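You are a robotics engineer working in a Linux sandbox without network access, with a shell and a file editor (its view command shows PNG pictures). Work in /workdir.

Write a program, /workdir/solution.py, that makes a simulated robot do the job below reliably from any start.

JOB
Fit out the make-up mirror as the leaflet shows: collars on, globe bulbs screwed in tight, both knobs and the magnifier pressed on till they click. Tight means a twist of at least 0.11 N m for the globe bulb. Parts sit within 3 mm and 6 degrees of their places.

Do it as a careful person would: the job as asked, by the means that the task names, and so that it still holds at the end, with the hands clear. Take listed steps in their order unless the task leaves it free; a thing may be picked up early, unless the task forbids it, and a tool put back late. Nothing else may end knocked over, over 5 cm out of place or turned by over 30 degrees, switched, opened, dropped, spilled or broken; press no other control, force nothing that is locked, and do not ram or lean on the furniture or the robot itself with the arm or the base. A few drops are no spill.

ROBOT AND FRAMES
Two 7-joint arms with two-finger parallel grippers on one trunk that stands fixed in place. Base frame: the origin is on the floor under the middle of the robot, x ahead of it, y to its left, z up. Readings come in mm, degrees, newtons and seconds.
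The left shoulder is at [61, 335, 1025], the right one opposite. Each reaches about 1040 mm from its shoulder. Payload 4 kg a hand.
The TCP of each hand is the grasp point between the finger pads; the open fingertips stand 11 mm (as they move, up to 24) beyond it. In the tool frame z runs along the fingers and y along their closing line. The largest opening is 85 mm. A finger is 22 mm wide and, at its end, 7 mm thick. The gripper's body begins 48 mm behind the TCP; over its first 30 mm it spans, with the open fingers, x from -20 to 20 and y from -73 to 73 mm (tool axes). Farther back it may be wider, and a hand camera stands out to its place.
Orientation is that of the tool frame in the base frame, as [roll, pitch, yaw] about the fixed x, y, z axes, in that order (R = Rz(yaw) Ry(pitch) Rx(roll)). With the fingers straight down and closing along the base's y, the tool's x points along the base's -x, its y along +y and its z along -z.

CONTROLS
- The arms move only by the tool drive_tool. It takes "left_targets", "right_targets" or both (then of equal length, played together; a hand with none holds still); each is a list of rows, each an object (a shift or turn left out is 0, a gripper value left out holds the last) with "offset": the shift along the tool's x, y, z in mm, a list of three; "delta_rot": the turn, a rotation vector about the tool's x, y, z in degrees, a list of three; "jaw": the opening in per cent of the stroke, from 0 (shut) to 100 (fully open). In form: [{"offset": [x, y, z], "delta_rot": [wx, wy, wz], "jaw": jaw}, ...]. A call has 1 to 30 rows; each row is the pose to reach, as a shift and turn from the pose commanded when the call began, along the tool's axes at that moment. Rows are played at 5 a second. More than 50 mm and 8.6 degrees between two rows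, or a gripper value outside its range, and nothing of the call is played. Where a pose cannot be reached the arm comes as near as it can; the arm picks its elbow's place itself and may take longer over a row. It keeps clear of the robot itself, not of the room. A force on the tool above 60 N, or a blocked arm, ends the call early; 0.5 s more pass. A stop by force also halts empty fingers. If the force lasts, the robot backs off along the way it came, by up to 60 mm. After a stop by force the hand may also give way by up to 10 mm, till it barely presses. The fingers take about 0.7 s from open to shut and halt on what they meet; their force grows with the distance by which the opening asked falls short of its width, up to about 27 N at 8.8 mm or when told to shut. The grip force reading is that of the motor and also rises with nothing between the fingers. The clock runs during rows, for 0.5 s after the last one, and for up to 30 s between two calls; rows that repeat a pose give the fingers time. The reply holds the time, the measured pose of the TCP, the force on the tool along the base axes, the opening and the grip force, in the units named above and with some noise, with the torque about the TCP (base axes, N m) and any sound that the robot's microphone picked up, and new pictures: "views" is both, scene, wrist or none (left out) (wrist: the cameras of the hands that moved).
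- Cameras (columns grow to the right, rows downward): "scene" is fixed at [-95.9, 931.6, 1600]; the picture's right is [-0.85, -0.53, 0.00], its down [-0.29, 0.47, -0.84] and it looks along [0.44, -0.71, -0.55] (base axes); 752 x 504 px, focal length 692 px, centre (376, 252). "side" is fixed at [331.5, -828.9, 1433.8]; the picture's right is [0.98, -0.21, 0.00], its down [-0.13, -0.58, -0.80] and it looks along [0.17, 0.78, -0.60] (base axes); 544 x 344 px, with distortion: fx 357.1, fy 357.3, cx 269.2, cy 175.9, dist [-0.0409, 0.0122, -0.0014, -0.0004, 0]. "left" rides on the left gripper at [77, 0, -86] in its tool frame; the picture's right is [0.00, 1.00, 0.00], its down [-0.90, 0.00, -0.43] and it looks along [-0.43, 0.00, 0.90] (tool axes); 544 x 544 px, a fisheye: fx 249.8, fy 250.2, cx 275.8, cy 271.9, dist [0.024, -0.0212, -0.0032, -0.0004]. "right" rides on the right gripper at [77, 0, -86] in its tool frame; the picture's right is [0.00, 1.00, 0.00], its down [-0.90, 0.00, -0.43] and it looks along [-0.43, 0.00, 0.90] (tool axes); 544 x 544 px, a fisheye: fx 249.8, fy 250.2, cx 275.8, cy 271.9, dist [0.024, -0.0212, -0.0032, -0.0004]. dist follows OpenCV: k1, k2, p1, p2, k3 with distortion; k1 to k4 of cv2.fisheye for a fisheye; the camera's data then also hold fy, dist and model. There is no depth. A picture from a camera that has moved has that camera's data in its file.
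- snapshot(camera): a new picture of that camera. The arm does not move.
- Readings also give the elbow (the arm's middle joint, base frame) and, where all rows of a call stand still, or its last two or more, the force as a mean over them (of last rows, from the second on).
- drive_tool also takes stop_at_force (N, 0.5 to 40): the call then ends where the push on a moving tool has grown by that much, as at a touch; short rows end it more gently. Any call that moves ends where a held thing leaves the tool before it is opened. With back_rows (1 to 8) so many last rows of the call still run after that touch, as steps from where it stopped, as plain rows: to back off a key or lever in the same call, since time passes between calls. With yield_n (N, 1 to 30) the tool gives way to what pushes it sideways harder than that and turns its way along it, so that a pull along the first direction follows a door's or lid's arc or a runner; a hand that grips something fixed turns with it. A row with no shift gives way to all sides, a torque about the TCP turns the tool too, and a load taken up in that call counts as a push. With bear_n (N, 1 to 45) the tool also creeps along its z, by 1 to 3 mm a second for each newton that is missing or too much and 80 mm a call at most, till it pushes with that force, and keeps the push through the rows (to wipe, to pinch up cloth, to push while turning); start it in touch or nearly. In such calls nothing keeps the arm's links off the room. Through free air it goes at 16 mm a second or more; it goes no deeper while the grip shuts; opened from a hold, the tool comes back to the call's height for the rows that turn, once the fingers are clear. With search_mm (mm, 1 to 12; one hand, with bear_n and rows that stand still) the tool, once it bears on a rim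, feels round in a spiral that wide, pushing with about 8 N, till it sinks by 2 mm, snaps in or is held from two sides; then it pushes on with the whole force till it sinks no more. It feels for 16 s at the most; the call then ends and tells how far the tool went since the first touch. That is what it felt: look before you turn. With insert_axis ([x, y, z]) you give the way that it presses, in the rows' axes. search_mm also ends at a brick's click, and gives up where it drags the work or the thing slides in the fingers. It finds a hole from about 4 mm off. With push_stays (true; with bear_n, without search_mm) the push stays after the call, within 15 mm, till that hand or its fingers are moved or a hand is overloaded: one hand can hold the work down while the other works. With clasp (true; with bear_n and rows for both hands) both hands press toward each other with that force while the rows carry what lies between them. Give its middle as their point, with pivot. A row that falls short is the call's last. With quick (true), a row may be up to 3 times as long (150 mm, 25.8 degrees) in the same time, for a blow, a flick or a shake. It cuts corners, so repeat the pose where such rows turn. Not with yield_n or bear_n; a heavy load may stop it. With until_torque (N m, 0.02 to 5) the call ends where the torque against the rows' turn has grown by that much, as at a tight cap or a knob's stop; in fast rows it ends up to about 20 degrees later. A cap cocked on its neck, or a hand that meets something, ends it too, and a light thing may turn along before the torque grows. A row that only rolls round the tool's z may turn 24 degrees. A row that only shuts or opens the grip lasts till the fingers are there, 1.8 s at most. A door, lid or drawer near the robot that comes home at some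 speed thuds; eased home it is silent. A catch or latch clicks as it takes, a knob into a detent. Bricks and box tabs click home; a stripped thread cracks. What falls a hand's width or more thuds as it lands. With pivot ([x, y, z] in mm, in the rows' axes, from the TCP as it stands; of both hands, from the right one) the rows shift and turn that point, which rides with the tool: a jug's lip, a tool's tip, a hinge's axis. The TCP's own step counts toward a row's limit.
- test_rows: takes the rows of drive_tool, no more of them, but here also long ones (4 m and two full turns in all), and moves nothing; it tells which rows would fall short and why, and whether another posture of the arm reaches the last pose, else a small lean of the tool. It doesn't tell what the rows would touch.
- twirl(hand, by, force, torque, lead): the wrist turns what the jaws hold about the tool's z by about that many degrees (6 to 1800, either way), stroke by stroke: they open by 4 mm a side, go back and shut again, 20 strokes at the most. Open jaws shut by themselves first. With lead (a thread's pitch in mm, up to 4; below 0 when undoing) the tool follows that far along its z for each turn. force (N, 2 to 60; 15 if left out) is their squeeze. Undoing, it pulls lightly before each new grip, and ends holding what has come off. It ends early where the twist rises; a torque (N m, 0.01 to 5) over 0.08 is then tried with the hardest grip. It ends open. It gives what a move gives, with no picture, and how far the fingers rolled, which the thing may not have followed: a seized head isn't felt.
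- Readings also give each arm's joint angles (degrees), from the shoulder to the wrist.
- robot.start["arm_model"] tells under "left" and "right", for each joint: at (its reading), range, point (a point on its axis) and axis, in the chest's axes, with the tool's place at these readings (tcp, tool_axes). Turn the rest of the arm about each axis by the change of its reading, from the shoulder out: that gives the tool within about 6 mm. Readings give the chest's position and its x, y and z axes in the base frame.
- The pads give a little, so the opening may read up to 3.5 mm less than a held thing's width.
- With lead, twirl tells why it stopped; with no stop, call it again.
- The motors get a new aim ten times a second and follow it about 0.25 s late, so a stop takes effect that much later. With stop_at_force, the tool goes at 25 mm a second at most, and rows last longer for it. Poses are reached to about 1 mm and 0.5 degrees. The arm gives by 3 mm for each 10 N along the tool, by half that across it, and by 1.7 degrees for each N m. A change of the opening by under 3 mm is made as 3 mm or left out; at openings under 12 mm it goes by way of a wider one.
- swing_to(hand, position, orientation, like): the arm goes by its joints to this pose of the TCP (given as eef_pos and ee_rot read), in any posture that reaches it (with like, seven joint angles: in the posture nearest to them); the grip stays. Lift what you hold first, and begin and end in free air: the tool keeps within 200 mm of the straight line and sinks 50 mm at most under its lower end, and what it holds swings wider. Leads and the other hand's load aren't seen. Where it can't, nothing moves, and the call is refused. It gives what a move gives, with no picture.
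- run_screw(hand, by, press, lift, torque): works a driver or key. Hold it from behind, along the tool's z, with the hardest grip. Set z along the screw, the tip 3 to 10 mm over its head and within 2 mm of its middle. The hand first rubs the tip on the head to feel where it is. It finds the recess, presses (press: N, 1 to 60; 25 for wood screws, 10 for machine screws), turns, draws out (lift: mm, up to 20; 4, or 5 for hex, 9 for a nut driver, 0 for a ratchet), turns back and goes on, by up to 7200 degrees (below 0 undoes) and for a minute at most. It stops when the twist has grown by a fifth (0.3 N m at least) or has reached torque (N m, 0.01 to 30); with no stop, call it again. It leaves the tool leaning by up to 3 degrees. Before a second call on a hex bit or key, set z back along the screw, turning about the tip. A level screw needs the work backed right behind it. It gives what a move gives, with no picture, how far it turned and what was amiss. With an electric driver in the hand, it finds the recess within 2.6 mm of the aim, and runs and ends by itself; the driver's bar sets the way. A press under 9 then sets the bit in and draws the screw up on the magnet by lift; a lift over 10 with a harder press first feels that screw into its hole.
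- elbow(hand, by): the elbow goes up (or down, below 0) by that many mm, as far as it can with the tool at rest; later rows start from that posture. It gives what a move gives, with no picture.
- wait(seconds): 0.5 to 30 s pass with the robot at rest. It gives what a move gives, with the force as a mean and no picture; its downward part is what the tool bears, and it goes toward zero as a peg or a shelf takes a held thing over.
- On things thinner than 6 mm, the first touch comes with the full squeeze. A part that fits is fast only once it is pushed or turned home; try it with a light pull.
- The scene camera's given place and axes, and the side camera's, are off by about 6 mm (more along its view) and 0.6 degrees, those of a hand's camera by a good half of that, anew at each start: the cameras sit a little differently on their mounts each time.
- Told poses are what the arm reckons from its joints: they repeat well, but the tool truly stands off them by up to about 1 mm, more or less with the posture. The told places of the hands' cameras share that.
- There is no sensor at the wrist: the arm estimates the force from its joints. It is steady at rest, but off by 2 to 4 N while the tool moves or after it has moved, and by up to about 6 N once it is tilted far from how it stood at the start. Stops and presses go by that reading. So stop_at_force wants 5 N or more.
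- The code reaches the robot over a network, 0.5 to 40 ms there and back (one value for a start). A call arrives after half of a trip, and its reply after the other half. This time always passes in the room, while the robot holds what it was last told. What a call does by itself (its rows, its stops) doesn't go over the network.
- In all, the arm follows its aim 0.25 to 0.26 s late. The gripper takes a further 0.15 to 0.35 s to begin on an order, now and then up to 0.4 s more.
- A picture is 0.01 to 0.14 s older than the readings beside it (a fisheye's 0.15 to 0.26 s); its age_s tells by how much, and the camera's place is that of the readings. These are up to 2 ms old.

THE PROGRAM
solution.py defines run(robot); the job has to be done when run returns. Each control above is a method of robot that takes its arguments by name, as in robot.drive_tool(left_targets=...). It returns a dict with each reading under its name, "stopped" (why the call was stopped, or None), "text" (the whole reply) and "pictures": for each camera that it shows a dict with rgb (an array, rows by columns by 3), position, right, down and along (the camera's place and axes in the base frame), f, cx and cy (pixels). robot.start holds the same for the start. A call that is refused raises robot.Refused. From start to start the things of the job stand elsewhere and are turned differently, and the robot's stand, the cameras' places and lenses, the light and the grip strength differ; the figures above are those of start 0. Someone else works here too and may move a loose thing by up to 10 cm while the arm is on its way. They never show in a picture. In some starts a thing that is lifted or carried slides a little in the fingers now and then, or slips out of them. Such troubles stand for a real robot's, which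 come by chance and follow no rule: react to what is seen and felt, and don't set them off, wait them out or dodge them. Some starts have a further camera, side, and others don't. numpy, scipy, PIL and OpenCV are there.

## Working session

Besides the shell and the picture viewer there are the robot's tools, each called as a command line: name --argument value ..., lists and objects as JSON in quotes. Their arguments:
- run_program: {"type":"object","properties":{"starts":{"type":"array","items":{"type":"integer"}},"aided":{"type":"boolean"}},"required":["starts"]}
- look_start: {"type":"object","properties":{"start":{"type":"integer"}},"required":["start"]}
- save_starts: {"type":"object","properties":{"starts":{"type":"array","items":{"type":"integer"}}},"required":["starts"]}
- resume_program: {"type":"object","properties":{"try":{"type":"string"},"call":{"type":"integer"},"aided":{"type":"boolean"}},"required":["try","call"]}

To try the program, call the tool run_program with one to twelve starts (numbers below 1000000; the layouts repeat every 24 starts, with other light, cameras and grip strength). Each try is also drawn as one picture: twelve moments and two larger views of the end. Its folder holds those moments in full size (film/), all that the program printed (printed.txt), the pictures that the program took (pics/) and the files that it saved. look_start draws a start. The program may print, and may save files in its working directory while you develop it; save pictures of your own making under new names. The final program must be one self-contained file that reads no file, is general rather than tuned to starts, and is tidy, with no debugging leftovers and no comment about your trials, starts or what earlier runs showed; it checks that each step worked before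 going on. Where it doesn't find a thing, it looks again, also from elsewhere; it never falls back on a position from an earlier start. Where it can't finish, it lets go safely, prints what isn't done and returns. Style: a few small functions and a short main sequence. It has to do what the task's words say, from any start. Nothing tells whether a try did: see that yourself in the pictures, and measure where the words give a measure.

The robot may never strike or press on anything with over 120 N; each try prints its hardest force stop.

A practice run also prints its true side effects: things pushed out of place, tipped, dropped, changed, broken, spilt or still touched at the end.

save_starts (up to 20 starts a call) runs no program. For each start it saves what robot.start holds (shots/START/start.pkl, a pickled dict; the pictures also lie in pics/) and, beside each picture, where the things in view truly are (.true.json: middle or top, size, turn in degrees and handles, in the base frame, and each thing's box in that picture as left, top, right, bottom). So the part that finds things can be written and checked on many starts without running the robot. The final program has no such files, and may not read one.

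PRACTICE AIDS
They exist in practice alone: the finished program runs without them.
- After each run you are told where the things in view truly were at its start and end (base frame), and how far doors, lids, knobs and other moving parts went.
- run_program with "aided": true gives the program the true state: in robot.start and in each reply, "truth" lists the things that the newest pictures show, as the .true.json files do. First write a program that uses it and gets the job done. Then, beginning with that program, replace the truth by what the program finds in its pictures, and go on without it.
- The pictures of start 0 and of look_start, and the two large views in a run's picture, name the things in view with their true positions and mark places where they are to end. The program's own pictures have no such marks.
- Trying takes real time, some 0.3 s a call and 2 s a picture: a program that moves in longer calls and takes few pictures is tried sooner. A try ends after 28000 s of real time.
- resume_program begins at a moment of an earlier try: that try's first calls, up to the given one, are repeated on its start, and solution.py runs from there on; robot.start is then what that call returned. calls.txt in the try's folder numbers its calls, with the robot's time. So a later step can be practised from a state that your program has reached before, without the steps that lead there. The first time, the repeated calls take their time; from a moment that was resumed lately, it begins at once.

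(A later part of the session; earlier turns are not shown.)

```bash
cd /workdir && ls && cat mk.sh && wc -l src/*.py && cat src/p1_see.py
```

```text
base.py
cal.pkl
cal0.npy
clean.py
ex1.py
ex2.py
ex3.py
ex4.py
ex5.py
ex6.py
ex7.py
ex8.py
g1.py
g2.py
g3.py
geo.py
lm.py
mk.sh
mont.py
pics
rp.py
runs
shots
solution.py
src
start0
t1.py
t2.pkl
t2.py
t3.py
t4.py
t5.py
t6.py
t7.py
tab.py
v
vt.py
z1.py
#!/bin/bash
cd /workdir; cat src/p[1-9]_*.py > clean.py
if [ "$1" = final ]; then cp clean.py solution.py; else cat clean.py src/dbg.py $@ > solution.py; fi
python -m pyflakes clean.py 2>/dev/null; python -c "import clean"; wc -l clean.py
   73 src/dbg.py
  252 src/p1_see.py
   45 src/p2_find.py
  118 src/p3_plan.py
   92 src/p4_arm.py
  224 src/p5_job.py
   10 src/x1.py
  814 total
"""Fits out the make-up mirror: magnifier, knobs, collars, then bulbs. Lengths are in mm, angles in degrees."""
from dataclasses import dataclass, replace
from itertools import product

import cv2
import numpy as np
from scipy.ndimage import maximum_filter1d
from scipy.optimize import least_squares
from scipy.spatial.transform import Rotation

UP = np.array([0.0, 0.0, 1.0])
RANDOM = np.random.default_rng(0)

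# Heights above the floor.
TABLE, MAT, TRAY, FRAME, SOCKET_TOP = 800, 805, 825, 833, 849
# Where the parts' centres belong, from the mirror's middle: x to its top, y to its left, z above the floor.
SOCKETS = [(x, y) for y in (118, -118) for x in (95, 20, -55)]
PLACES = {
    'magnifier': [(-98, 0, 843)],
    'knob': [(-100, -62, 842), (-100, 62, 842)],
    'collar': [(x, y, 839.5) for x, y in SOCKETS],
    'bulb': [(x, y, 879) for x, y in SOCKETS],
}
# Radius and half height of the parts. A bulb's centre is that of its globe; its axis points away from its base.
SIZES = {'magnifier': (26, 10), 'knob': (11.5, 8.5), 'collar': (18, 6.5), 'bulb': (20, 20)}
# A bulb as a chain of balls (place on the axis, radius): globe, neck and base.
BALLS = np.array([(0, 20.2), (-21, 10.4), (-31, 6.5), (-34, 6.5), (-37, 6.5)])
# The visible edges of the other things, as cylinders (radius, from, to) along the axis. A hole runs backwards.
EDGES = {
    'socket': [(10.8, -8, 7)],
    'magnifier': [(26, -9, 9.5), (23.3, 10, 10)],
    'knob': [(11.5, -8.5, 7), (8.2, 8.5, 8.5)],
    'collar': [(18, -5.5, 5), (11.3, 6.5, -6.5)],
}
# The least evidence on which a thing is believed to be there.
SURE = {'socket': 0.4, 'magnifier': 0.3, 'knob': 0.4, 'collar': 0.33, 'bulb': 0.27}


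class Trouble(Exception):
    """A step did not work as it should."""


@dataclass(eq=False)
class Thing:
    kind: str
    centre: np.ndarray
    axis: np.ndarray
    score: float = 0.0


# ---------------------------------------------------------------- geometry

def dot(a, b):
    return np.einsum('...i,...i', a, b)


def length(v):
    return np.sqrt(dot(v, v))


def unit(v):
    return v / (length(v)[..., None] + 1e-9)


def angle(a, b):
    return np.degrees(np.arccos(np.clip(dot(unit(a), unit(b)), -1, 1)))


def bearing(v):
    return np.degrees(np.arctan2(v[..., 1], v[..., 0]))


def turn(vector):
    return Rotation.from_rotvec(vector, degrees=True).as_matrix()


def turn_vector(rotation):
    return Rotation.from_matrix(rotation).as_rotvec(degrees=True)


def swing(start, end):
    """The rotation vector of the shortest turn from one direction to another."""
    return unit(np.cross(start, end)) * angle(start, end)


def posture(heading, tilt):
    """Tool axes for fingers that point down and, by tilt, toward a heading, with the camera in front."""
    return turn(np.multiply.outer(heading, UP)) @ turn(np.multiply.outer(tilt, (0, -1, 0))) @ np.diag([1, -1, -1])


def on_mirror(pose, points):
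    """Takes points from the mirror's frame to the base frame; its pose is x, y and its turn."""
    return np.asarray(points, float) @ turn(pose[2] * UP).T + (pose[0], pose[1], 0)


def from_mirror(pose, points):
    return (points - (pose[0], pose[1], 0)) @ turn(pose[2] * UP)


def grid_around(spot, reach, step):
    steps = np.arange(-reach, reach + 1, step)
    return np.stack(np.meshgrid(spot[0] + steps, spot[1] + steps, 0.0, indexing='ij'), -1)[:, :, 0]


def fingertip(opening):
    """How far the fingertips stand beyond the TCP."""
    return 11 + 0.94 * (np.sqrt(57.15 ** 2 - (opening / 2 - 4.8) ** 2) - 43)


def hand_boxes(opening):
    """The hand as the surface points of boxes in the tool frame: fingers and palm, then camera and wrist."""
    y, z = opening / 2, fingertip(opening)
    finger = [(11, y, y + 7.5, z - 38, z), (14, y, y + 14, z - 42, z - 28), (14, y, y + 22, z - 48, z - 35),
              (20, y - 8, y + 32, z - 65, z - 43), (20, 15, 72, -100, -60)]
    boxes = [((-x, x), (side * a, side * b), (c, d)) for x, a, b, c, d in finger for side in (1, -1)]
    boxes += [((-30, 30), (-38, 38), (-105, -62)), ((-54, -32), (-17, 17), (-121, -85)),
              ((40, 98), (-13, 13), (-116, -85)), ((0, 81), (-45, 45), (-171, -138)),
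              ((-38, 38), (-30, 30), (-200, -104)), ((-44, 44), (-36, 36), (-350, -200))]
    grids = [np.stack(np.meshgrid(*[np.linspace(a, b, int(abs(b - a) / (5 - box[2][1] / 12)) + 2) for a, b in box]), -1)
             for box in boxes]
    return [grid[np.isclose(grid[..., None], box).any((-1, -2))] for grid, box in zip(grids, boxes)]


# ---------------------------------------------------------------- seeing

class View:
    """A picture of a hand's fisheye camera, with the directions of its edges where the hand is not in the way."""

    def __init__(self, picture, mount, position, rotation, opening):
        self.picture, self.rgb = picture, picture['rgb'].astype(np.float32)
        self.correct(mount)
        middle = round(picture['cx']), round(picture['cy'])
        self.free = cv2.circle(np.zeros(self.rgb.shape[:2], np.float32), middle, 255, 1, -1)
        for box in hand_boxes(opening)[:11]:
            pixels = self.pixel(position + box @ rotation.T).round().astype(np.int32)
            cv2.fillConvexPoly(self.free, cv2.convexHull(pixels), 0)
        self.free = cv2.erode(self.free, None)
        smooth = cv2.GaussianBlur(np.sqrt(self.rgb + 10), None, 0.7)
        gx, gy = (cv2.Scharr(smooth, -1, *order) / 32 for order in ((1, 0), (0, 1)))
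        a, b = dot(gx, gx) - dot(gy, gy), 2 * dot(gx, gy)
        strongest = cv2.dilate(np.hypot(a, b), None) + 0.03
        self.sharp = np.dstack([a / strongest, b / strongest, np.ones_like(a)]) * self.free[..., None]
        self.blurred = cv2.GaussianBlur(self.sharp, None, 1.5)

    def correct(self, mount):
        """Moves the told camera by a shift and a turn in its own axes."""
        u, _, v = np.linalg.svd(np.stack([self.picture[name] for name in ('right', 'down', 'along')], 1))
        self.eye = self.picture['position'] + u @ v @ mount[:3]
        self.axes = u @ v @ turn(mount[3:])

    def pixel(self, points):
        lens, local = self.picture, (points - self.eye) @ self.axes
        radius = length(local[..., :2]) + 1e-9
        theta = np.minimum(np.arctan2(radius, local[..., 2]), 1.4)
        scale = theta * np.polyval([*lens['dist'][::-1], 1], theta ** 2) / radius
        return local[..., :2] * scale[..., None] * (lens['f'], lens['fy']) + (lens['cx'], lens['cy'])


def sample(image, pixels):
    return cv2.remap(image, pixels.astype(np.float32), None, cv2.INTER_LINEAR)


def circle(normal, toward):
    """The radial and tangent directions of points on circles round these normals."""
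    side = unit(np.cross(normal, toward + (0.01, 0.02, 0)))
    front, phi = np.cross(side, normal), np.linspace(0, 2 * np.pi, 24, endpoint=False)[:, None] + 0.13
    return np.cos(phi) * front + np.sin(phi) * side, np.cos(phi) * side - np.sin(phi) * front


def outline(shape, centres, axes, eye):
    """Points on the edges that an eye sees of a shape at many poses, with their tangents and weights."""
    centres, axes = centres[:, None], axes[:, None]
    sight = eye - centres
    if shape in EDGES:
        radial, tangents = circle(axes, sight)
        rims = [centres + radius * radial + axes * np.where(
                    (dot(radial, sight) > radius) == (dot(axes, sight) > high), low, high)[..., None]
                for radius, low, high in EDGES[shape]]
        return np.hstack(rims), np.hstack([tangents] * len(rims)), 1
    radial, tangents = circle(unit(sight), axes)
    if shape == 'bulb':
        return centres + BALLS[0, 1] * unit(radial + 20 * sight / dot(sight, sight)[..., None]), tangents, 1
    points = np.hstack([centres + along * axes + radius * radial for along, radius in BALLS[1:]])
    rays = unit(points - eye)
    covered = [length(np.cross(rays, sight - along * axes)) < radius - 0.15 for along, radius in BALLS[1:]]
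    behind = (length(np.cross(rays, sight)) < 21) & ((dot(points - centres, rays) > 0) | (length(points - centres) < 21))
    return points, np.hstack([tangents] * len(covered)), 4 * ~(np.any(covered, 0) | behind)


def evidence(views, shape, centres, axes, sharp=True):
    """For each pose, how well the pictures' edges follow the shape's: about 0.5 if well, below 0 if not at all."""
    scores = []
    for view in views:
        points, tangents, weights = outline(shape, centres, axes, view.eye)
        pixels = view.pixel(points)
        tx, ty = np.moveaxis(unit(view.pixel(points + tangents) - pixels), -1, 0)
        a, b, free = np.moveaxis(sample(view.sharp if sharp else view.blurred, pixels), -1, 0)
        scores.append((weights * (a * (ty * ty - tx * tx) - 2 * b * tx * ty - 0.15 * free)).mean(1))
    return np.mean(scores, 0)


def refine(views, thing, shift, lean, shape=None):
    """The best fitting pose near that of the thing; shift and lean tell how far off that may be."""
    shape = shape or thing.kind
    scale = np.r_[np.broadcast_to(shift, 3), np.full(3, np.radians(lean))]
    mean, spread = np.zeros(6), np.eye(6)
    for step in range(12):
        tries = mean + RANDOM.standard_normal((240, 6)) @ spread
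        centres, axes = thing.centre + (tries * scale)[:, :3], unit(thing.axis + (tries * scale)[:, 3:])
        scores = evidence(views, shape, centres, axes, sharp=step > 2) - 0.002 * dot(tries, tries)
        best = tries[np.argsort(-scores)[:24]]
        spread = np.linalg.cholesky((best - mean).T @ (best - mean) / len(best) + 1e-6 * np.eye(6)).T
        mean = best.mean(0)
    centre, axis = thing.centre + (mean * scale)[:3], unit(thing.axis + (mean * scale)[3:])
    return Thing(thing.kind, centre, axis, evidence(views, shape, centre[None], axis[None])[0])


def locate_mirror(view):
    """The mirror's rough pose, found by its six dark sockets on the white frame, or None."""
    grid = grid_around((680, 0), 340, 2) + (FRAME + 8) * UP
    pixels = view.pixel(grid)
    grey = np.where(sample(view.free, pixels) > 0.9, sample(view.rgb, pixels).mean(2), 128)
    lit = cv2.morphologyEx(cv2.blur(grey, (3, 3)), cv2.MORPH_CLOSE, np.ones((19, 19)))
    dark = np.maximum(lit - 2 * cv2.blur(grey, (7, 7)), 0) / 255
    best, pose = 0.22, None
    for yaw in range(-40, 41):
        shifts = (np.array(SOCKETS) @ turn(yaw * UP)[:2, :2].T / 2).round().astype(int)
        fit = np.sort([np.roll(dark, -shift, (0, 1)) for shift in shifts], 0)[1:4].mean(0)
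        if fit.max() > best:
            best, pose = fit.max(), np.r_[grid.reshape(-1, 3)[fit.argmax(), :2], yaw]
    return pose


def calibrate(views, pose):
    """The mirror's exact pose and the error of a camera's mount, from the sockets in differently rolled views."""
    sockets = [(x, y, FRAME + 8) for x, y in SOCKETS]

    def errors(x):
        for view in views:
            view.correct(x[3:])
        misses = [view.pixel(on_mirror(x, sockets[k])) - pixel for view, k, pixel in seen]
        return np.r_[np.ravel(misses), x[3:] / (12, 12, 12, 1, 1, 1)]

    unknown = np.r_[pose, np.zeros(6)]
    for shift in (7, 4, 1.5):
        fits = [(view, k, refine([view], Thing('socket', socket, UP), (shift, shift, 0), 0))
                for view in views for k, socket in enumerate(on_mirror(unknown, sockets))]
        seen = [(view, k, view.pixel(fit.centre)) for view, k, fit in fits if fit.score > SURE['socket']]
        unknown = least_squares(errors, unknown, loss='cauchy', f_scale=shift / 2).x
    if len(seen) < 4 * len(views) or np.median(abs(errors(unknown))) > 0.6:
        raise Trouble("the mirror's sockets were not seen clearly")
    return unknown[:3], unknown[3:]
```

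```bash
cd /workdir && cat src/p2_find.py src/p3_plan.py
```

```text
def ground(pose, points):
    """The height of the mirror, tray, mat or table at these points."""
    x, y, _ = np.moveaxis(from_mirror(pose, points), -1, 0)
    tops = {FRAME: (abs(x) < 135) & (abs(y) < 150), TRAY: (abs(x + 40) < 93) & (abs(y + 270) < 62),
            MAT: (abs(x + 2) < 156) & (abs(y) < 400)}
    return np.select(list(tops.values()), list(tops), TABLE)


def find(views, kind, pose, spot, reach):
    """All things of a kind within reach of a spot."""
    grid = grid_around(spot, reach, 2.5)
    inside = length((grid - spot)[..., :2]) <= reach
    points = grid[inside] + (np.maximum(ground(pose, grid[inside]), MAT - 2) + SIZES[kind][1])[:, None] * UP
    guesses = []
    for rise in (0, 12, 26) if kind == 'bulb' else (0,):
        scores = np.zeros(inside.shape, np.float32)
        scores[inside] = evidence(views, kind, points + rise * UP, UP + 0 * points, sharp=False)
        peaks = ((scores == cv2.dilate(scores, np.ones((7, 7)))) & (scores > 0.03))[inside]
        guesses += [Thing(kind, p + rise * UP, UP, s) for p, s in zip(points[peaks], scores[inside][peaks])]
    fits = [refine(views, guess, (2, 2, 4), 12) for guess in sorted(guesses, key=lambda g: -g.score)[:14]]
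    return [fit for fit in fits if fit.score > SURE[kind]]


def with_axis(views, thing, pose):
    """The thing with its axis settled: upright if it nearly is, and for a bulb as the outline of its stem shows."""
    if thing.kind != 'bulb':
        return replace(thing, axis=UP) if angle(thing.axis, UP) < 6 else thing
    if thing.centre[2] - ground(pose, thing.centre) > 25 and thing.centre[2] > TRAY + 20:
        return replace(thing, axis=UP)
    axes = unit(RANDOM.standard_normal((3000, 3)))
    tips = thing.centre - 42 * axes
    axes = axes[tips[:, 2] > ground(pose, tips) - 2]
    guess = axes[evidence(views, 'stem', thing.centre + 0 * axes, axes, sharp=False).argmax()]
    return replace(thing, axis=refine(views, replace(thing, axis=guess), 0, 4, 'stem').axis)


def distinct(things, taken):
    """The best of the things that overlap each other, leaving out those at the taken spots."""
    kept = []
    for thing in sorted(things, key=lambda t: -t.score):
        if all(length(thing.centre - other.centre) > 20 for other in kept + taken):
            kept.append(thing)
    return kept


# ---------------------------------------------------------------- planning

@dataclass
class Grip:
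    """A way to hold a part: the hand's tilt against its axis, its width there and its centre in the tool frame."""
    tilt: float
    width: float
    centre: np.ndarray
    cost: float

    @property
    def axis(self):
        return posture(0, self.tilt).T @ UP

    @property
    def opening(self):
        return self.width + 12


def flat_grips(kind):
    """Grips on a part's rim, with the fingertips a little above its foot."""
    radius, half = SIZES[kind]
    for tilt, rise in product(range(10, 60, 5), (0, 2, 4)):
        corner = 11 * min(1, tilt / 45)
        above_foot = half - 4.5 + rise + (11 - corner) * np.sin(np.radians(tilt))
        centre = (-corner, 0, fingertip(2 * radius)) + (half - above_foot) * (posture(0, tilt).T @ UP)
        yield Grip(tilt, 2 * radius, centre, rise / 3 + (tilt / 40) ** 2)


def globe_grips(steepest):
    return [Grip(tilt, 40, (fingertip(40) - depth) * UP, (tilt / 45) ** 2 + (9 - depth) / 2)
            for tilt in range(-steepest, steepest + 1, 5) for depth in (9, 5)]


def neck_grips():
    return [Grip(tilt, 21, (fingertip(21) - 8) * UP + 29.5 * (posture(0, tilt).T @ UP), 8) for tilt in (-90, 90)]


def body_points(kind, centre, axis):
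    """Points on a part's surface."""
    if kind == 'bulb':
        rays = unit(np.array([ray for ray in product((-1, 0, 1), repeat=3) if any(ray)]))
        return np.vstack([centre + along * axis + radius * rays for along, radius in BALLS])
    radius, half = SIZES[kind]
    return np.vstack([centre - half * axis + share * radius * circle(axis, axis)[0] for share in (0.5, 1)])


class Relief:
    """A height map of all that the hand has to keep off, once with a narrow and once with a wide margin."""

    def __init__(self, pose, things):
        grid = grid_around(pose, 700, 2)
        self.corner = grid[0, 0, :2]
        x, y, _ = np.moveaxis(from_mirror(pose, grid), -1, 0)
        leaflet = np.where(abs(y) < 215, np.minimum(MAT + 1.8 * (x - 145), 1080), 0)
        top = np.max([ground(pose, grid), leaflet, np.where(abs(y) > 620, 920, 0)], 0)
        knolls = [(on_mirror(pose, (x, y, SOCKET_TOP)), 11, 0) for x, y in SOCKETS]
        for thing in things:
            if thing.kind == 'bulb':
                knolls += [(thing.centre + along * thing.axis, radius, 1) for along, radius in BALLS]
            else:
                radius, half = SIZES[thing.kind]
                knolls.append((thing.centre + (half + radius * length(thing.axis[:2])) * UP, radius, 0))
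        for centre, radius, dome in knolls:
            window = tuple(slice(max(k - 16, 0), max(k + 16, 0)) for k in self.cell(centre))
            inside = radius ** 2 - length((grid[window] - centre)[..., :2]) ** 2
            top[window] = np.maximum(top[window], (inside > 0) * (centre[2] + dome * np.sqrt(abs(inside))))
        self.maps = [cv2.dilate(top, cv2.getStructuringElement(cv2.MORPH_ELLIPSE, (n, n))) for n in (3, 9)]

    def cell(self, points):
        return np.clip(((points[..., :2] - self.corner) / 2).round().astype(int), 0, 700)

    def gaps(self, positions, rotations, points):
        """The least height of tool points over the narrow and the wide map, for each of many hand poses."""
        placed = positions[:, None] + points @ np.swapaxes(rotations, 1, 2)
        i, j = np.moveaxis(self.cell(placed), -1, 0)
        lowered = placed[..., 2] - 0.03 * np.maximum(-points[:, 2], 0)
        return [(lowered - top[i, j]).min(1) for top in self.maps]


def strain(shoulder, positions, rotations):
    """How awkward hand poses are for an arm with its elbow up; infinite where they are out of its reach."""
    wrist = positions - 309.5 * rotations[..., 2] - shoulder
    span, lifted = length(wrist), length(wrist + 60 * UP)
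    crook = np.degrees(np.arccos(np.clip((314 ** 2 + span ** 2 - 421 ** 2) / (628 * span), -1, 1)))
    m = np.swapaxes(posture(bearing(wrist), 180 - angle(wrist, UP) - crook), 1, 2) @ rotations
    bend = angle(m[..., 2], UP)
    twist = np.degrees(np.arctan2(m[:, 1, 0] - m[:, 0, 1], m[:, 0, 0] + m[:, 1, 1]))
    cost = (twist / 70) ** 2 + (bend / 100) ** 4 + np.maximum(lifted - 670, 0) / 25
    return np.where((lifted < 722) & (span > 300) & (bend < 100) & (abs(twist) < 125), cost, np.inf)


def best_pose(shoulder, relief, thing, grip, sweep=0):
    """The cost and hand pose of the best heading for a grip on a thing, with room to turn by sweep to each side."""
    rotations = turn(swing(UP, thing.axis)) @ posture(np.arange(0, 360, 10), grip.tilt)
    positions = thing.centre - rotations @ grip.centre
    cost = strain(shoulder, positions, rotations)
    near = np.isfinite(cost)
    points = np.vstack(hand_boxes(grip.opening) + hand_boxes(grip.width)[:2])
    narrow, wide = relief.gaps(positions[near], rotations[near], points)
    cost[near] += np.where(narrow > 0.8, np.clip(-wide / 3, 0, 2), np.inf)
    cost = maximum_filter1d(cost, 1 + 2 * (sweep // 10), mode='wrap')
    k = cost.argmin()
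    return cost[k], (positions[k], rotations[k])


def plan_move(shoulder, relief, thing, goal, grips):
    """The best grip for taking a thing to a goal, with the hand's poses at both ends, or None."""
    best, plan = np.inf, None
    for grip in sorted(grips, key=lambda g: g.cost):
        if grip.cost < best:
            pick_cost, pick = best_pose(shoulder, relief, thing, grip)
            put_cost, put = best_pose(shoulder, relief, goal, grip) if pick_cost < best else (np.inf, None)
            if grip.cost + pick_cost + put_cost < best:
                best, plan = grip.cost + pick_cost + put_cost, (grip, pick, put)
    return plan
```

```bash
cd /workdir && cat src/p4_arm.py src/p5_job.py
```

```text
# ---------------------------------------------------------------- moving

class Arm:
    def __init__(self, robot, side):
        self.robot, self.side = robot, side
        self.sign = 1 if side == 'left' else -1
        self.shoulder = np.array([61, 335 * self.sign, 1025])
        self.mount = np.zeros(6)
        self.parked = False
        self.read(robot.start)

    def read(self, reply):
        self.position = np.array(reply[f'{self.side}_eef_pos'], float)
        self.rotation = Rotation.from_euler('xyz', reply[f'{self.side}_ee_rot'], degrees=True).as_matrix()
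        self.width, self.joints = reply[f'{self.side}_width'], reply[f'{self.side}_joint angles']
        return reply

    def drive(self, rows, **options):
        self.parked = False
        return self.read(self.robot.drive_tool(**{f'{self.side}_targets': rows}, **options))

    def jaw(self, opening):
        self.drive([{'jaw': opening / 0.85}])

    def line(self, start, end, step=45):
        """Poses along a straight line. The hand leans over directly and rolls the way round that the wrist allows."""
        ends = []
        for position, rotation in (start, end):
            lean, ahead = swing(-UP, rotation[:, 2]), bearing(position - self.shoulder)
            yaw = bearing(turn(-lean) @ rotation[:, 0])
            ends.append(np.r_[position, lean, ahead + (yaw - ahead + 180) % 360 - 180])
        change = ends[1] - ends[0]
        count = int(max(length(change[:3]) / step, length(change[3:]) / 7)) + 1
        return [(x[:3], turn(x[3:6]) @ posture(x[6], 0)) for x in np.linspace(*ends, count + 1)[1:]]

    def rows(self, poses):
        return [{'offset': ((position - self.position) @ self.rotation).tolist(),
                 'delta_rot': turn_vector(self.rotation.T @ rotation).tolist()} for position, rotation in poses]

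    def move(self, position, rotation=None, **options):
        """Goes straight to a pose and settles there. Returns why it stopped early, if it did."""
        goal = position, self.rotation if rotation is None else rotation
        poses = self.line((self.position, self.rotation), goal) + [goal]
        for k in range(0, len(poses), 22):
            stopped = self.drive(self.rows(poses[k:k + 22]), **options)['stopped']
            if stopped:
                return stopped

    def go(self, position, rotation=None):
        """A move through free air, which has to arrive."""
        stopped = self.move(position, rotation)
        turned = 0 if rotation is None else length(turn_vector(self.rotation.T @ rotation))
        if stopped or length(self.position - position) > 6 or turned > 4:
            raise Trouble(stopped or f'the {self.side} hand did not reach its pose')

    def travel(self, relief, position, rotation, load=None):
        """Goes up, across and down to a pose, as low as the hand and its load clear everything."""
        points = np.vstack(hand_boxes(self.width) + ([] if load is None else [load]))
        for height in max(self.position[2], position[2]) + np.arange(0, 200, 8):
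            start, end = np.r_[self.position[:2], height], np.r_[position[:2], height]
            poses = self.line((start, self.rotation), (end, rotation), step=8)
            if relief.gaps(*map(np.array, zip(*poses)), points)[1].min() > (3 if load is not None else 15):
                break
        for pose in ((start, self.rotation), (end, rotation), (position, rotation)):
            if length(pose[0] - self.position) > 0.5 or length(turn_vector(self.rotation.T @ pose[1])) > 0.5:
                self.go(*pose)

    def park(self):
        """Swings the empty hand to its own side, with the arm in its easiest posture."""
        if not self.parked:
            if self.position[2] < 990:
                self.move(np.r_[self.position[:2] - 50 * unit(self.position - self.shoulder)[:2], 1000])
            self.read(self.robot.swing_to(hand=self.side, position=[450, 430 * self.sign, 1030],
                                          orientation=[180, -15, 0], like=[-17, 10, 0, 105, 0, 50, 17 * self.sign]))
            self.parked = True

    def look(self):
        self.drive([{}])
        picture = self.robot.snapshot(camera=self.side)['pictures'][self.side]
        return View(picture, self.mount, self.position, self.rotation, self.width)

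    def viewpoint(self, spot, aside=0, roll=0, dip=0):
        """A hand pose from which the camera sees a spot, dip degrees from the fingers' direction."""
        for tilt in range(15, 65, 5):
            rotation = posture(bearing(spot - self.shoulder), tilt) @ turn(roll * UP)
            position = spot - rotation @ (230 * turn((0, -dip, 0)) @ UP + (77, aside, -86))
            position[2] = max(position[2], 935)
            if strain(self.shoulder, position[None], rotation[None])[0] < np.inf:
                break
        return position, rotation


# ---------------------------------------------------------------- the job

class Job:
    def __init__(self, robot):
        self.left, self.right = Arm(robot, 'left'), Arm(robot, 'right')
        self.mirror = None
        self.loose, self.fitted = [], []

    def relief(self, without=None):
        return Relief(self.mirror, [thing for thing in self.loose + self.fitted if thing is not without])

    def use(self, arm):
        """Gets the other arm out of the way, and this one out of a twisted posture."""
        (self.right if arm is self.left else self.left).park()
        if abs(arm.joints[2]) > 70 or abs(arm.joints[4]) > 110:
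            arm.park()

    def find_mirror(self):
        """Finds the mirror and, on its sockets, the true mounts of both hand cameras."""
        self.right.park()
        for x, y in ((500, 0), (500, 200), (500, -150), (380, 0), (620, 0)):
            self.use(self.left)
            self.left.park()
            self.left.go(np.array([x, y, 1050]), posture(-15, 30))
            self.mirror = locate_mirror(self.left.look())
            if self.mirror is not None:
                try:
                    return self.calibrate_cameras()
                except Trouble:
                    continue
        raise Trouble('the mirror was not found')

    def calibrate_cameras(self):
        poses = []
        for arm in (self.right, self.left):
            self.use(arm)
            arm.mount, views = np.zeros(6), []
            for roll in (70, 0, -70):
                arm.travel(self.relief(), *arm.viewpoint(on_mirror(self.mirror, (20, 0, 845)), 0, roll * arm.sign, 13))
                views.append(arm.look())
            self.mirror, arm.mount = calibrate(views, self.mirror)
            poses.append(self.mirror)
        self.mirror = np.mean(poses, 0)

    def scan(self, arm, spot, reach=125):
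        """Looks at a spot from two sides and renews what is known of the loose parts round it."""
        self.use(arm)
        arm.jaw(85)
        views = []
        for pose in sorted((arm.viewpoint(spot, aside) for aside in (-60, 60)), key=lambda p: length(p[0] - arm.position)):
            arm.travel(self.relief(), *pose)
            views.append(arm.look())
        sockets = [Thing('socket', on_mirror(self.mirror, (x, y, 841)), UP) for x, y in SOCKETS]
        found = [thing for kind in SIZES for thing in find(views, kind, self.mirror, spot, reach)]
        found = [with_axis(views, thing, self.mirror) for thing in distinct(found, self.fitted + sockets)]
        self.loose = found + [old for old in self.loose if length((old.centre - spot)[:2]) > reach - 15
                              and all(length(old.centre - new.centre) > 20 for new in found)]

    def search(self, kind):
        """Looks over the table, the likeliest spots first, until a loose part of the kind is known."""
        side = -1 if kind == 'bulb' else 1
        for y, x in product((270, 410, 130, -10, 540, -150, -290), (-85, 45)):
            if x < 0 and any(thing.kind == kind for thing in self.loose):
                return
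            spot = on_mirror(self.mirror, (x, side * y, 820))
            self.scan(self.left if spot[1] > 0 else self.right, spot)
        if not any(thing.kind == kind for thing in self.loose):
            raise Trouble(f'no loose {kind} was found')

    def choose(self, arm, goal):
        """The loose part to use for a goal, freshly seen. Lying bulbs go first, while there is most room."""
        self.search(goal.kind)
        parts = sorted((thing for thing in self.loose if thing.kind == goal.kind),
                       key=lambda t: (t.kind == 'bulb' and t.axis[2] > 0.9, length(t.centre - goal.centre)))
        part = next((thing for thing in parts if self.plan(arm, thing, goal)), parts[0])
        self.scan(arm, part.centre)
        for thing in self.loose:
            if thing.kind == part.kind and length(thing.centre - part.centre) < 15:
                return thing
        raise Trouble(f'a {part.kind} is no longer where it was')

    def plan(self, arm, thing, goal):
        grips = globe_grips(65) if thing.kind == 'bulb' else flat_grips(thing.kind)
        return plan_move(arm.shoulder, self.relief(thing), thing, goal, grips)

    def pick(self, arm, thing, grip, pose):
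        """Takes hold of a thing, after a last look to see that it is still there."""
        arm.jaw(grip.opening)
        arm.travel(self.relief(), pose[0] + 45 * UP, pose[1])
        seen = refine([arm.look()], thing, (1.5, 1.5, 0), 0)
        if seen.score < SURE[thing.kind] / 2 or length(seen.centre - thing.centre) > 3:
            raise Trouble(f'a {thing.kind} is no longer where it was')
        arm.move(*pose, stop_at_force=12)
        if length(arm.position - pose[0]) > 4:
            raise Trouble(f'the fingers met something beside a {thing.kind}')
        arm.go(*pose)
        arm.jaw(0)
        if abs(arm.width - grip.width) > 4:
            raise Trouble(f'the fingers did not close on a {thing.kind}')

    def carry(self, arm, thing, grip, position, rotation):
        self.loose = [other for other in self.loose if other is not thing]
        arm.travel(self.relief(), position, rotation, body_points(thing.kind, grip.centre, grip.axis))
        if abs(arm.width - grip.width) > 4:
            raise Trouble(f'a {thing.kind} slipped out of the fingers')

    def let_go(self, arm, grip):
        arm.jaw(grip.opening)
        arm.go(arm.position + 45 * UP)

    def lay_out(self, arm, bulb, goal):
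        """Lays a bulb down on a free spot, turned so that it can be taken to its socket from there."""
        relief = self.relief(bulb)
        for heading, y, x in product((180, -135, 135, -90, 90), (-480, -290, -530), (100, 30, -40)):
            spot = on_mirror(self.mirror, (x, y, 0))
            around = spot + np.vstack([radius * circle(UP, UP)[0] for radius in (15, 30, 45)])
            floor = relief.maps[0][tuple(relief.cell(around).T)]
            if np.ptp(floor) > 0 or floor[0] > MAT:
                continue
            lying = Thing('bulb', spot + (floor[0] + 20.7) * UP, -posture(heading, -77)[:, 2])
            plan = plan_move(arm.shoulder, relief, bulb, lying, globe_grips(130) + neck_grips())
            if plan and plan_move(arm.shoulder, relief, lying, goal, globe_grips(55)):
                grip, pick, put = plan
                self.pick(arm, bulb, grip, pick)
                self.carry(arm, bulb, grip, put[0] + 10 * UP, put[1])
                arm.move(*put, stop_at_force=8)
                self.let_go(arm, grip)
                self.loose.append(lying)
                return
        raise Trouble('a bulb lies where it cannot be gripped')

    def insert(self, arm, thing, goal, grip, pose):
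        """Brings a held part over its place, sees how it sits in the fingers, and presses it in."""
        rise, force = {'magnifier': (9, 28), 'knob': (14, 28), 'collar': (20, 10), 'bulb': (11, 8)}[goal.kind]
        self.carry(arm, thing, grip, pose[0] + rise * UP, pose[1])
        held = Thing(goal.kind, arm.position + arm.rotation @ grip.centre, arm.rotation @ grip.axis)
        seen = refine([arm.look()], held, (2, 2, 1), 0 if goal.kind == 'bulb' else 6)
        if seen.score > SURE[goal.kind] / 2:
            held = seen if angle(seen.axis, UP) > 6 else replace(seen, axis=UP)
        level = turn(swing(held.axis, UP))
        arm.go(goal.centre + rise * UP - level @ (held.centre - arm.position), level @ arm.rotation)
        start = arm.position[2]
        reply = arm.drive([{}] * 10, bear_n=force, search_mm=4, insert_axis=(-UP @ arm.rotation).tolist())
        return start - arm.position[2] > rise - 3, 'snap' in reply['text']

    def seated(self, arm, goal):
        """Whether a part is seen at its place."""
        seen = refine([arm.look()], goal, 1, 3)
        return seen.score > SURE[goal.kind] * 0.7 and length(seen.centre - goal.centre) < 2.5

    def put_on(self, goal):
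        """Fetches a part and puts it at its place."""
        arm = self.right if goal.kind == 'bulb' else self.left
        thing = self.choose(arm, goal)
        plan = self.plan(arm, thing, goal)
        if not plan and goal.kind == 'bulb':
            self.lay_out(arm, thing, goal)
            return False
        if not plan:
            raise Trouble(f'a {goal.kind} lies where it cannot be gripped')
        grip, pick, put = plan
        self.pick(arm, thing, grip, pick)
        sank, clicked = self.insert(arm, thing, goal, grip, put)
        self.let_go(arm, grip)
        self.seated(arm, goal)
        return True

    def tighten(self, bulb):
        """Screws a bulb in by strokes round its own axis until it stops the hand twice in a row."""
        arm = min(self.left, self.right, key=lambda a: length(bulb.centre - a.shoulder))
        self.use(arm)
        relief = self.relief(bulb)
        options = [(best_pose(arm.shoulder, relief, bulb, grip, sweep=40), grip) for grip in globe_grips(45) if grip.tilt >= 0]
        (cost, (_, middle)), grip = min(options, key=lambda option: option[0][0] + 3 * option[1].cost)
        if cost == np.inf:
            raise Trouble('there is no room to turn a bulb')

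        def pose(heading, turned):
            rotation = turn(-heading * UP) @ middle
            return bulb.centre + max(7 - 2.8 * turned / 360, 0) * UP - rotation @ grip.centre, rotation

        self.pick(arm, replace(bulb, centre=bulb.centre + 7 * UP), grip, pose(-40, 0))
        turned, stalls = 0, 0
        while stalls < 2 and turned < 1400:
            before = arm.rotation
            rows = arm.rows([pose(h - 40, turned + h) for h in np.linspace(0, 80, 15)[1:]])
            stopped = arm.drive(rows, until_torque=0.45)['stopped']
            stroke = length(turn_vector(before.T @ arm.rotation))
            turned, stalls = turned + stroke, stalls + 1 if stopped and stroke < 25 else 0
            arm.jaw(grip.opening)
            if stalls < 2:
                arm.drive(arm.rows([pose(h - 40, turned) for h in np.linspace(stroke, 0, int(stroke / 7) + 2)[1:]]))
                arm.go(*pose(-40, turned))
                arm.jaw(0)
        self.let_go(arm, grip)
        self.seated(arm, bulb)

    def recover(self):
        for arm in (self.left, self.right):
            if not arm.parked:
                arm.jaw(min(arm.width + 12, 85))
                arm.move(arm.position + 45 * UP)


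def run(robot):
    job = Job(robot)
    job.find_mirror()
    for kind, places in PLACES.items():
        for place in places:
            goal = Thing(kind, on_mirror(job.mirror, place), UP)
            for attempt in range(4):
                try:
                    if job.put_on(replace(goal, centre=goal.centre + 7 * UP * (kind == 'bulb'))):
                        job.fitted.append(goal)
                        if kind == 'bulb':
                            job.tighten(goal)
                        break
                except Trouble as trouble:
                    print(kind, trouble)
                    job.recover()
    job.left.park()
    job.right.park()
```

```bash
cd /workdir && cat src/dbg.py rp.py tab.py src/x1.py; ls runs shots | head -60
```

```text
# ======================= development wrapper
import builtins, pickle, time, traceback, functools
_f = open('out.txt', 'w'); _LOG = []; _N = [0]; _T = [None]
np.set_printoptions(precision=1, suppress=True, linewidth=200)
def log(*a): builtins.print(f'[{_N[0]}]', *a, file=_f, flush=True)
def print(*a): log('PRINT', *a); builtins.print(*a)
def _s(x):
    if isinstance(x, Thing): return f'<{x.kind} {x.centre} tilt {angle(x.axis, UP):.0f} az {bearing(x.axis):.0f} s {x.score:.2f}>'
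    if isinstance(x, Grip): return f'<grip tilt {x.tilt} w {x.width} c {x.cost:.1f}>'
    if isinstance(x, Arm): return x.side
    if isinstance(x, (list, tuple)): return '(' + ', '.join(_s(y) for y in x) + ')'
    if isinstance(x, np.ndarray) and x.shape == (3, 3): return f'R(lean {angle(x[:,2], -UP):.0f} to {bearing(x[:,2]):.0f} yaw {bearing(turn(-swing(-UP, x[:,2])) @ x[:,0]):.0f})'
    if isinstance(x, (View, Job, Relief)): return ''
    if isinstance(x, (float, np.floating)): return f'{x:.2f}'
    return str(x)
class _Robot:
    def __init__(s, r): s.r = r; s.start = r.start; s.Refused = r.Refused
    def __getattr__(s, name):
        def call(**k):
            _N[0] += 1
            try: r = getattr(s.r, name)(**k)
            except s.r.Refused as e: log('REFUSED', name, e); raise
            if 'truth' in r and r['truth']: _T[0] = r['truth']
            opts = {a: b for a, b in k.items() if not a.endswith('_targets') and a not in ('insert_axis', 'like', 'camera')}
            side = k.get('hand') or ('left' if 'left_targets' in k else 'right')
            extra = [l for l in r['text'].split('\n') if l and not l.startswith(('clock', 'left_', 'right_', 'chest', 'left joints', 'right joints', 'truth'))] if name not in ('snapshot',) else []
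            if name not in ('snapshot', 'test_rows'):
                log('   .', name[:5], side[0], len(k.get(side + '_targets', [])), opts or '', 't', r['clock'], r[side + '_eef_pos'], 'w', r[side + '_width'], 'F', np.array(r[side + '_force']), 'Mz', r[side + '_moment'][2], 'q', np.array(r[side + '_joint angles']).round().astype(int), *(['!!'] + extra if extra else []))
            elif name == 'test_rows': log('   . test', r['text'])
            return r
        return call
def _trace(owner, name):
    f = getattr(owner, name) if owner else globals()[name]
    @functools.wraps(f)
    def g(*a, **k):
        log('>', name, *[_s(x) for x in a if not isinstance(x, (View, Job, Relief))])
        try: r = f(*a, **k)
        except Trouble as e: log('< TROUBLE', name, e); raise
        if name == 'scan': log('<', name, *['\n      ' + _s(t) for t in a[0].loose if length((t.centre - a[2])[:2]) < 135])
        elif r is not None: log('<', name, _s(r))
        return r
    setattr(owner, name, g) if owner else globals().__setitem__(name, g)
for _n in list(vars(Job)):
    if callable(getattr(Job, _n)) and not _n.startswith('_') and _n not in ('relief', 'use', 'plan', 'search', 'let_go', 'carry'): _trace(Job, _n)
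_trace(None, 'calibrate')
_look = Arm.look
def _look2(s):
    v = _look(s)
    _LOG.append(dict(n=_N[0], side=s.side, pic={k: x for k, x in v.picture.items() if k != 'rgb'}, png=cv2.imencode('.png', v.picture['rgb'])[1], mount=s.mount.copy(), p=s.position.copy(), R=s.rotation.copy(), width=s.width, truth=_T[0], fits=[]))
    v.idx = len(_LOG) - 1
    return v
Arm.look = _look2
_refine = refine
def refine(views, thing, shift, lean, shape=None):
    r = _refine(views, thing, shift, lean, shape)
    import sys
    who = sys._getframe(1).f_code.co_name
    if who not in ('find', 'calibrate', '<listcomp>'):
        for v in views: _LOG[v.idx]['fits'].append((shape or thing.kind, r.centre, r.axis))
        tr = ''
        if _T[0]:
            c = r.centre - (12 * r.axis if thing.kind == 'bulb' else 0)
            t = min([t for t in _T[0] if thing.kind in t['name']] or _T[0], key=lambda t: length(np.array(t['centre']) - c)); tr = f"truth-seen {np.array(t['centre']) - c} tilt {t['tilt']}"
        log('  refine', who, shape or '', 'pic', [v.idx for v in views], _s(r), 'moved', r.centre - thing.centre, f'{angle(r.axis, thing.axis):.1f}', tr)
    return r
_run = run
def run(robot):
    t0 = time.time()
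    try: _run(_Robot(robot))
    except Exception: log(traceback.format_exc()); builtins.print(traceback.format_exc()[-400:])
    finally: pickle.dump(_LOG, open('log.pkl', 'wb')); log('real', round(time.time() - t0), 'cpu', round(time.process_time()))
import pickle,glob,sys,time
from clean import *
import clean
from PIL import Image
np.set_printoptions(precision=1,suppress=True,linewidth=200)
def load(run):
    L=pickle.load(open(glob.glob(f'runs/{run}*')[0]+'/log.pkl','rb')); return L
def V(l): return View(dict(l['pic'],rgb=cv2.imdecode(l['png'],1)),l['mount'],l['p'],l['R'],l['width'])
def draw(v,fits,centre=None,h=55,S=220,mask=False):
    u=v.pixel(fits[0][1] if centre is None else np.array(centre,float)).round().astype(int) if h<272 else np.array([272,272]); k=S/(2*h)
    rgb=v.rgb*(0.6+0.4*v.free[...,None]) if mask else v.rgb
    im=cv2.resize(np.ascontiguousarray(np.pad(rgb,((h,h),(h,h),(0,0)))[u[1]:u[1]+2*h,u[0]:u[0]+2*h]).astype(np.uint8),(S,S),interpolation=cv2.INTER_CUBIC)
    for sh,c,a in fits:
        P,_,w=outline(sh,c[None],a[None],v.eye); w=np.broadcast_to(w,P.shape[:2])
        for q in ((v.pixel(P[0][w[0]>0])-u+h+.5)*k-.5): cv2.circle(im,tuple(int(x) for x in (q*16).round()),16,(255,0,0),-1,cv2.LINE_AA,4)
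    return im
def sheet(tiles,cols,out='v/a.png'):
    tiles=tiles+[tiles[0]*0]*(-len(tiles)%cols)
    Image.fromarray(np.vstack([np.hstack(tiles[i:i+cols]) for i in range(0,len(tiles),cols)])).save(out)
if __name__=='__main__':
    L=load(sys.argv[1]); h=int(sys.argv[2]); idx=list(map(int,sys.argv[3:])); t=[]
    for i in idx:
        l=L[i]; t.append(draw(V(l),l['fits'],h=h if l['fits'] else 272,S=400 if len(idx)>4 else 600,mask=True))
    sheet(t,min(4,len(t)) if len(idx)>4 else min(2,len(t)))
import json,pickle,glob,sys
for s in map(int,sys.argv[1:]):
    st=pickle.load(open(f'shots/{s}/start.pkl','rb'))
    print('==',s,st['left_eef_pos'],st['left_ee_rot'],st['right_eef_pos'],st['right_ee_rot'],st['chest position'],list(st['pictures']))
    seen={}
    for f in glob.glob(f'shots/{s}/pics/*.true.json'):
        for t in json.load(open(f))['things']:
            seen[(t['name'],tuple(t['centre']))]=t
    for k in sorted(seen):
        t=seen[k]; print('  ',t['name'],t['centre'],t['size'],t['yaw'],t['tilt'],t['foot_top_z'],{a:b for a,b in t.items() if a not in('name','centre','size','yaw','tilt','foot_top_z','box')} or '')
def _run(robot):
    a = Arm(robot, 'left')
    down = lambda: (-UP @ a.rotation).tolist()
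    a.drive([{}] * 15, bear_n=28, insert_axis=down())
    a.drive([{}] * 2)
    a.drive([{}] * 15, bear_n=35, insert_axis=down())
    a.jaw(64)
    for k in range(3): a.drive(a.rows([(a.position + 5 * UP, a.rotation)] * 3))
    a.look()
    log([t for t in _T[0] if 'magn' in t['name']])
runs:
003_start0
004_start0
005_start0
006_start0
007_start0
008_start0
009_start0
010_start1
010_start23
011_start10
011_start11
011_start14
011_start18
011_start2
011_start20
011_start3
011_start4
011_start5
011_start7
011_start8
011_start9
012_start0
013_start0
014_start0

shots:
0
1
10
11
12
13
14
15
16
17
18
19
2
20
21
22
23
3
4
5
6
7
8
9
```

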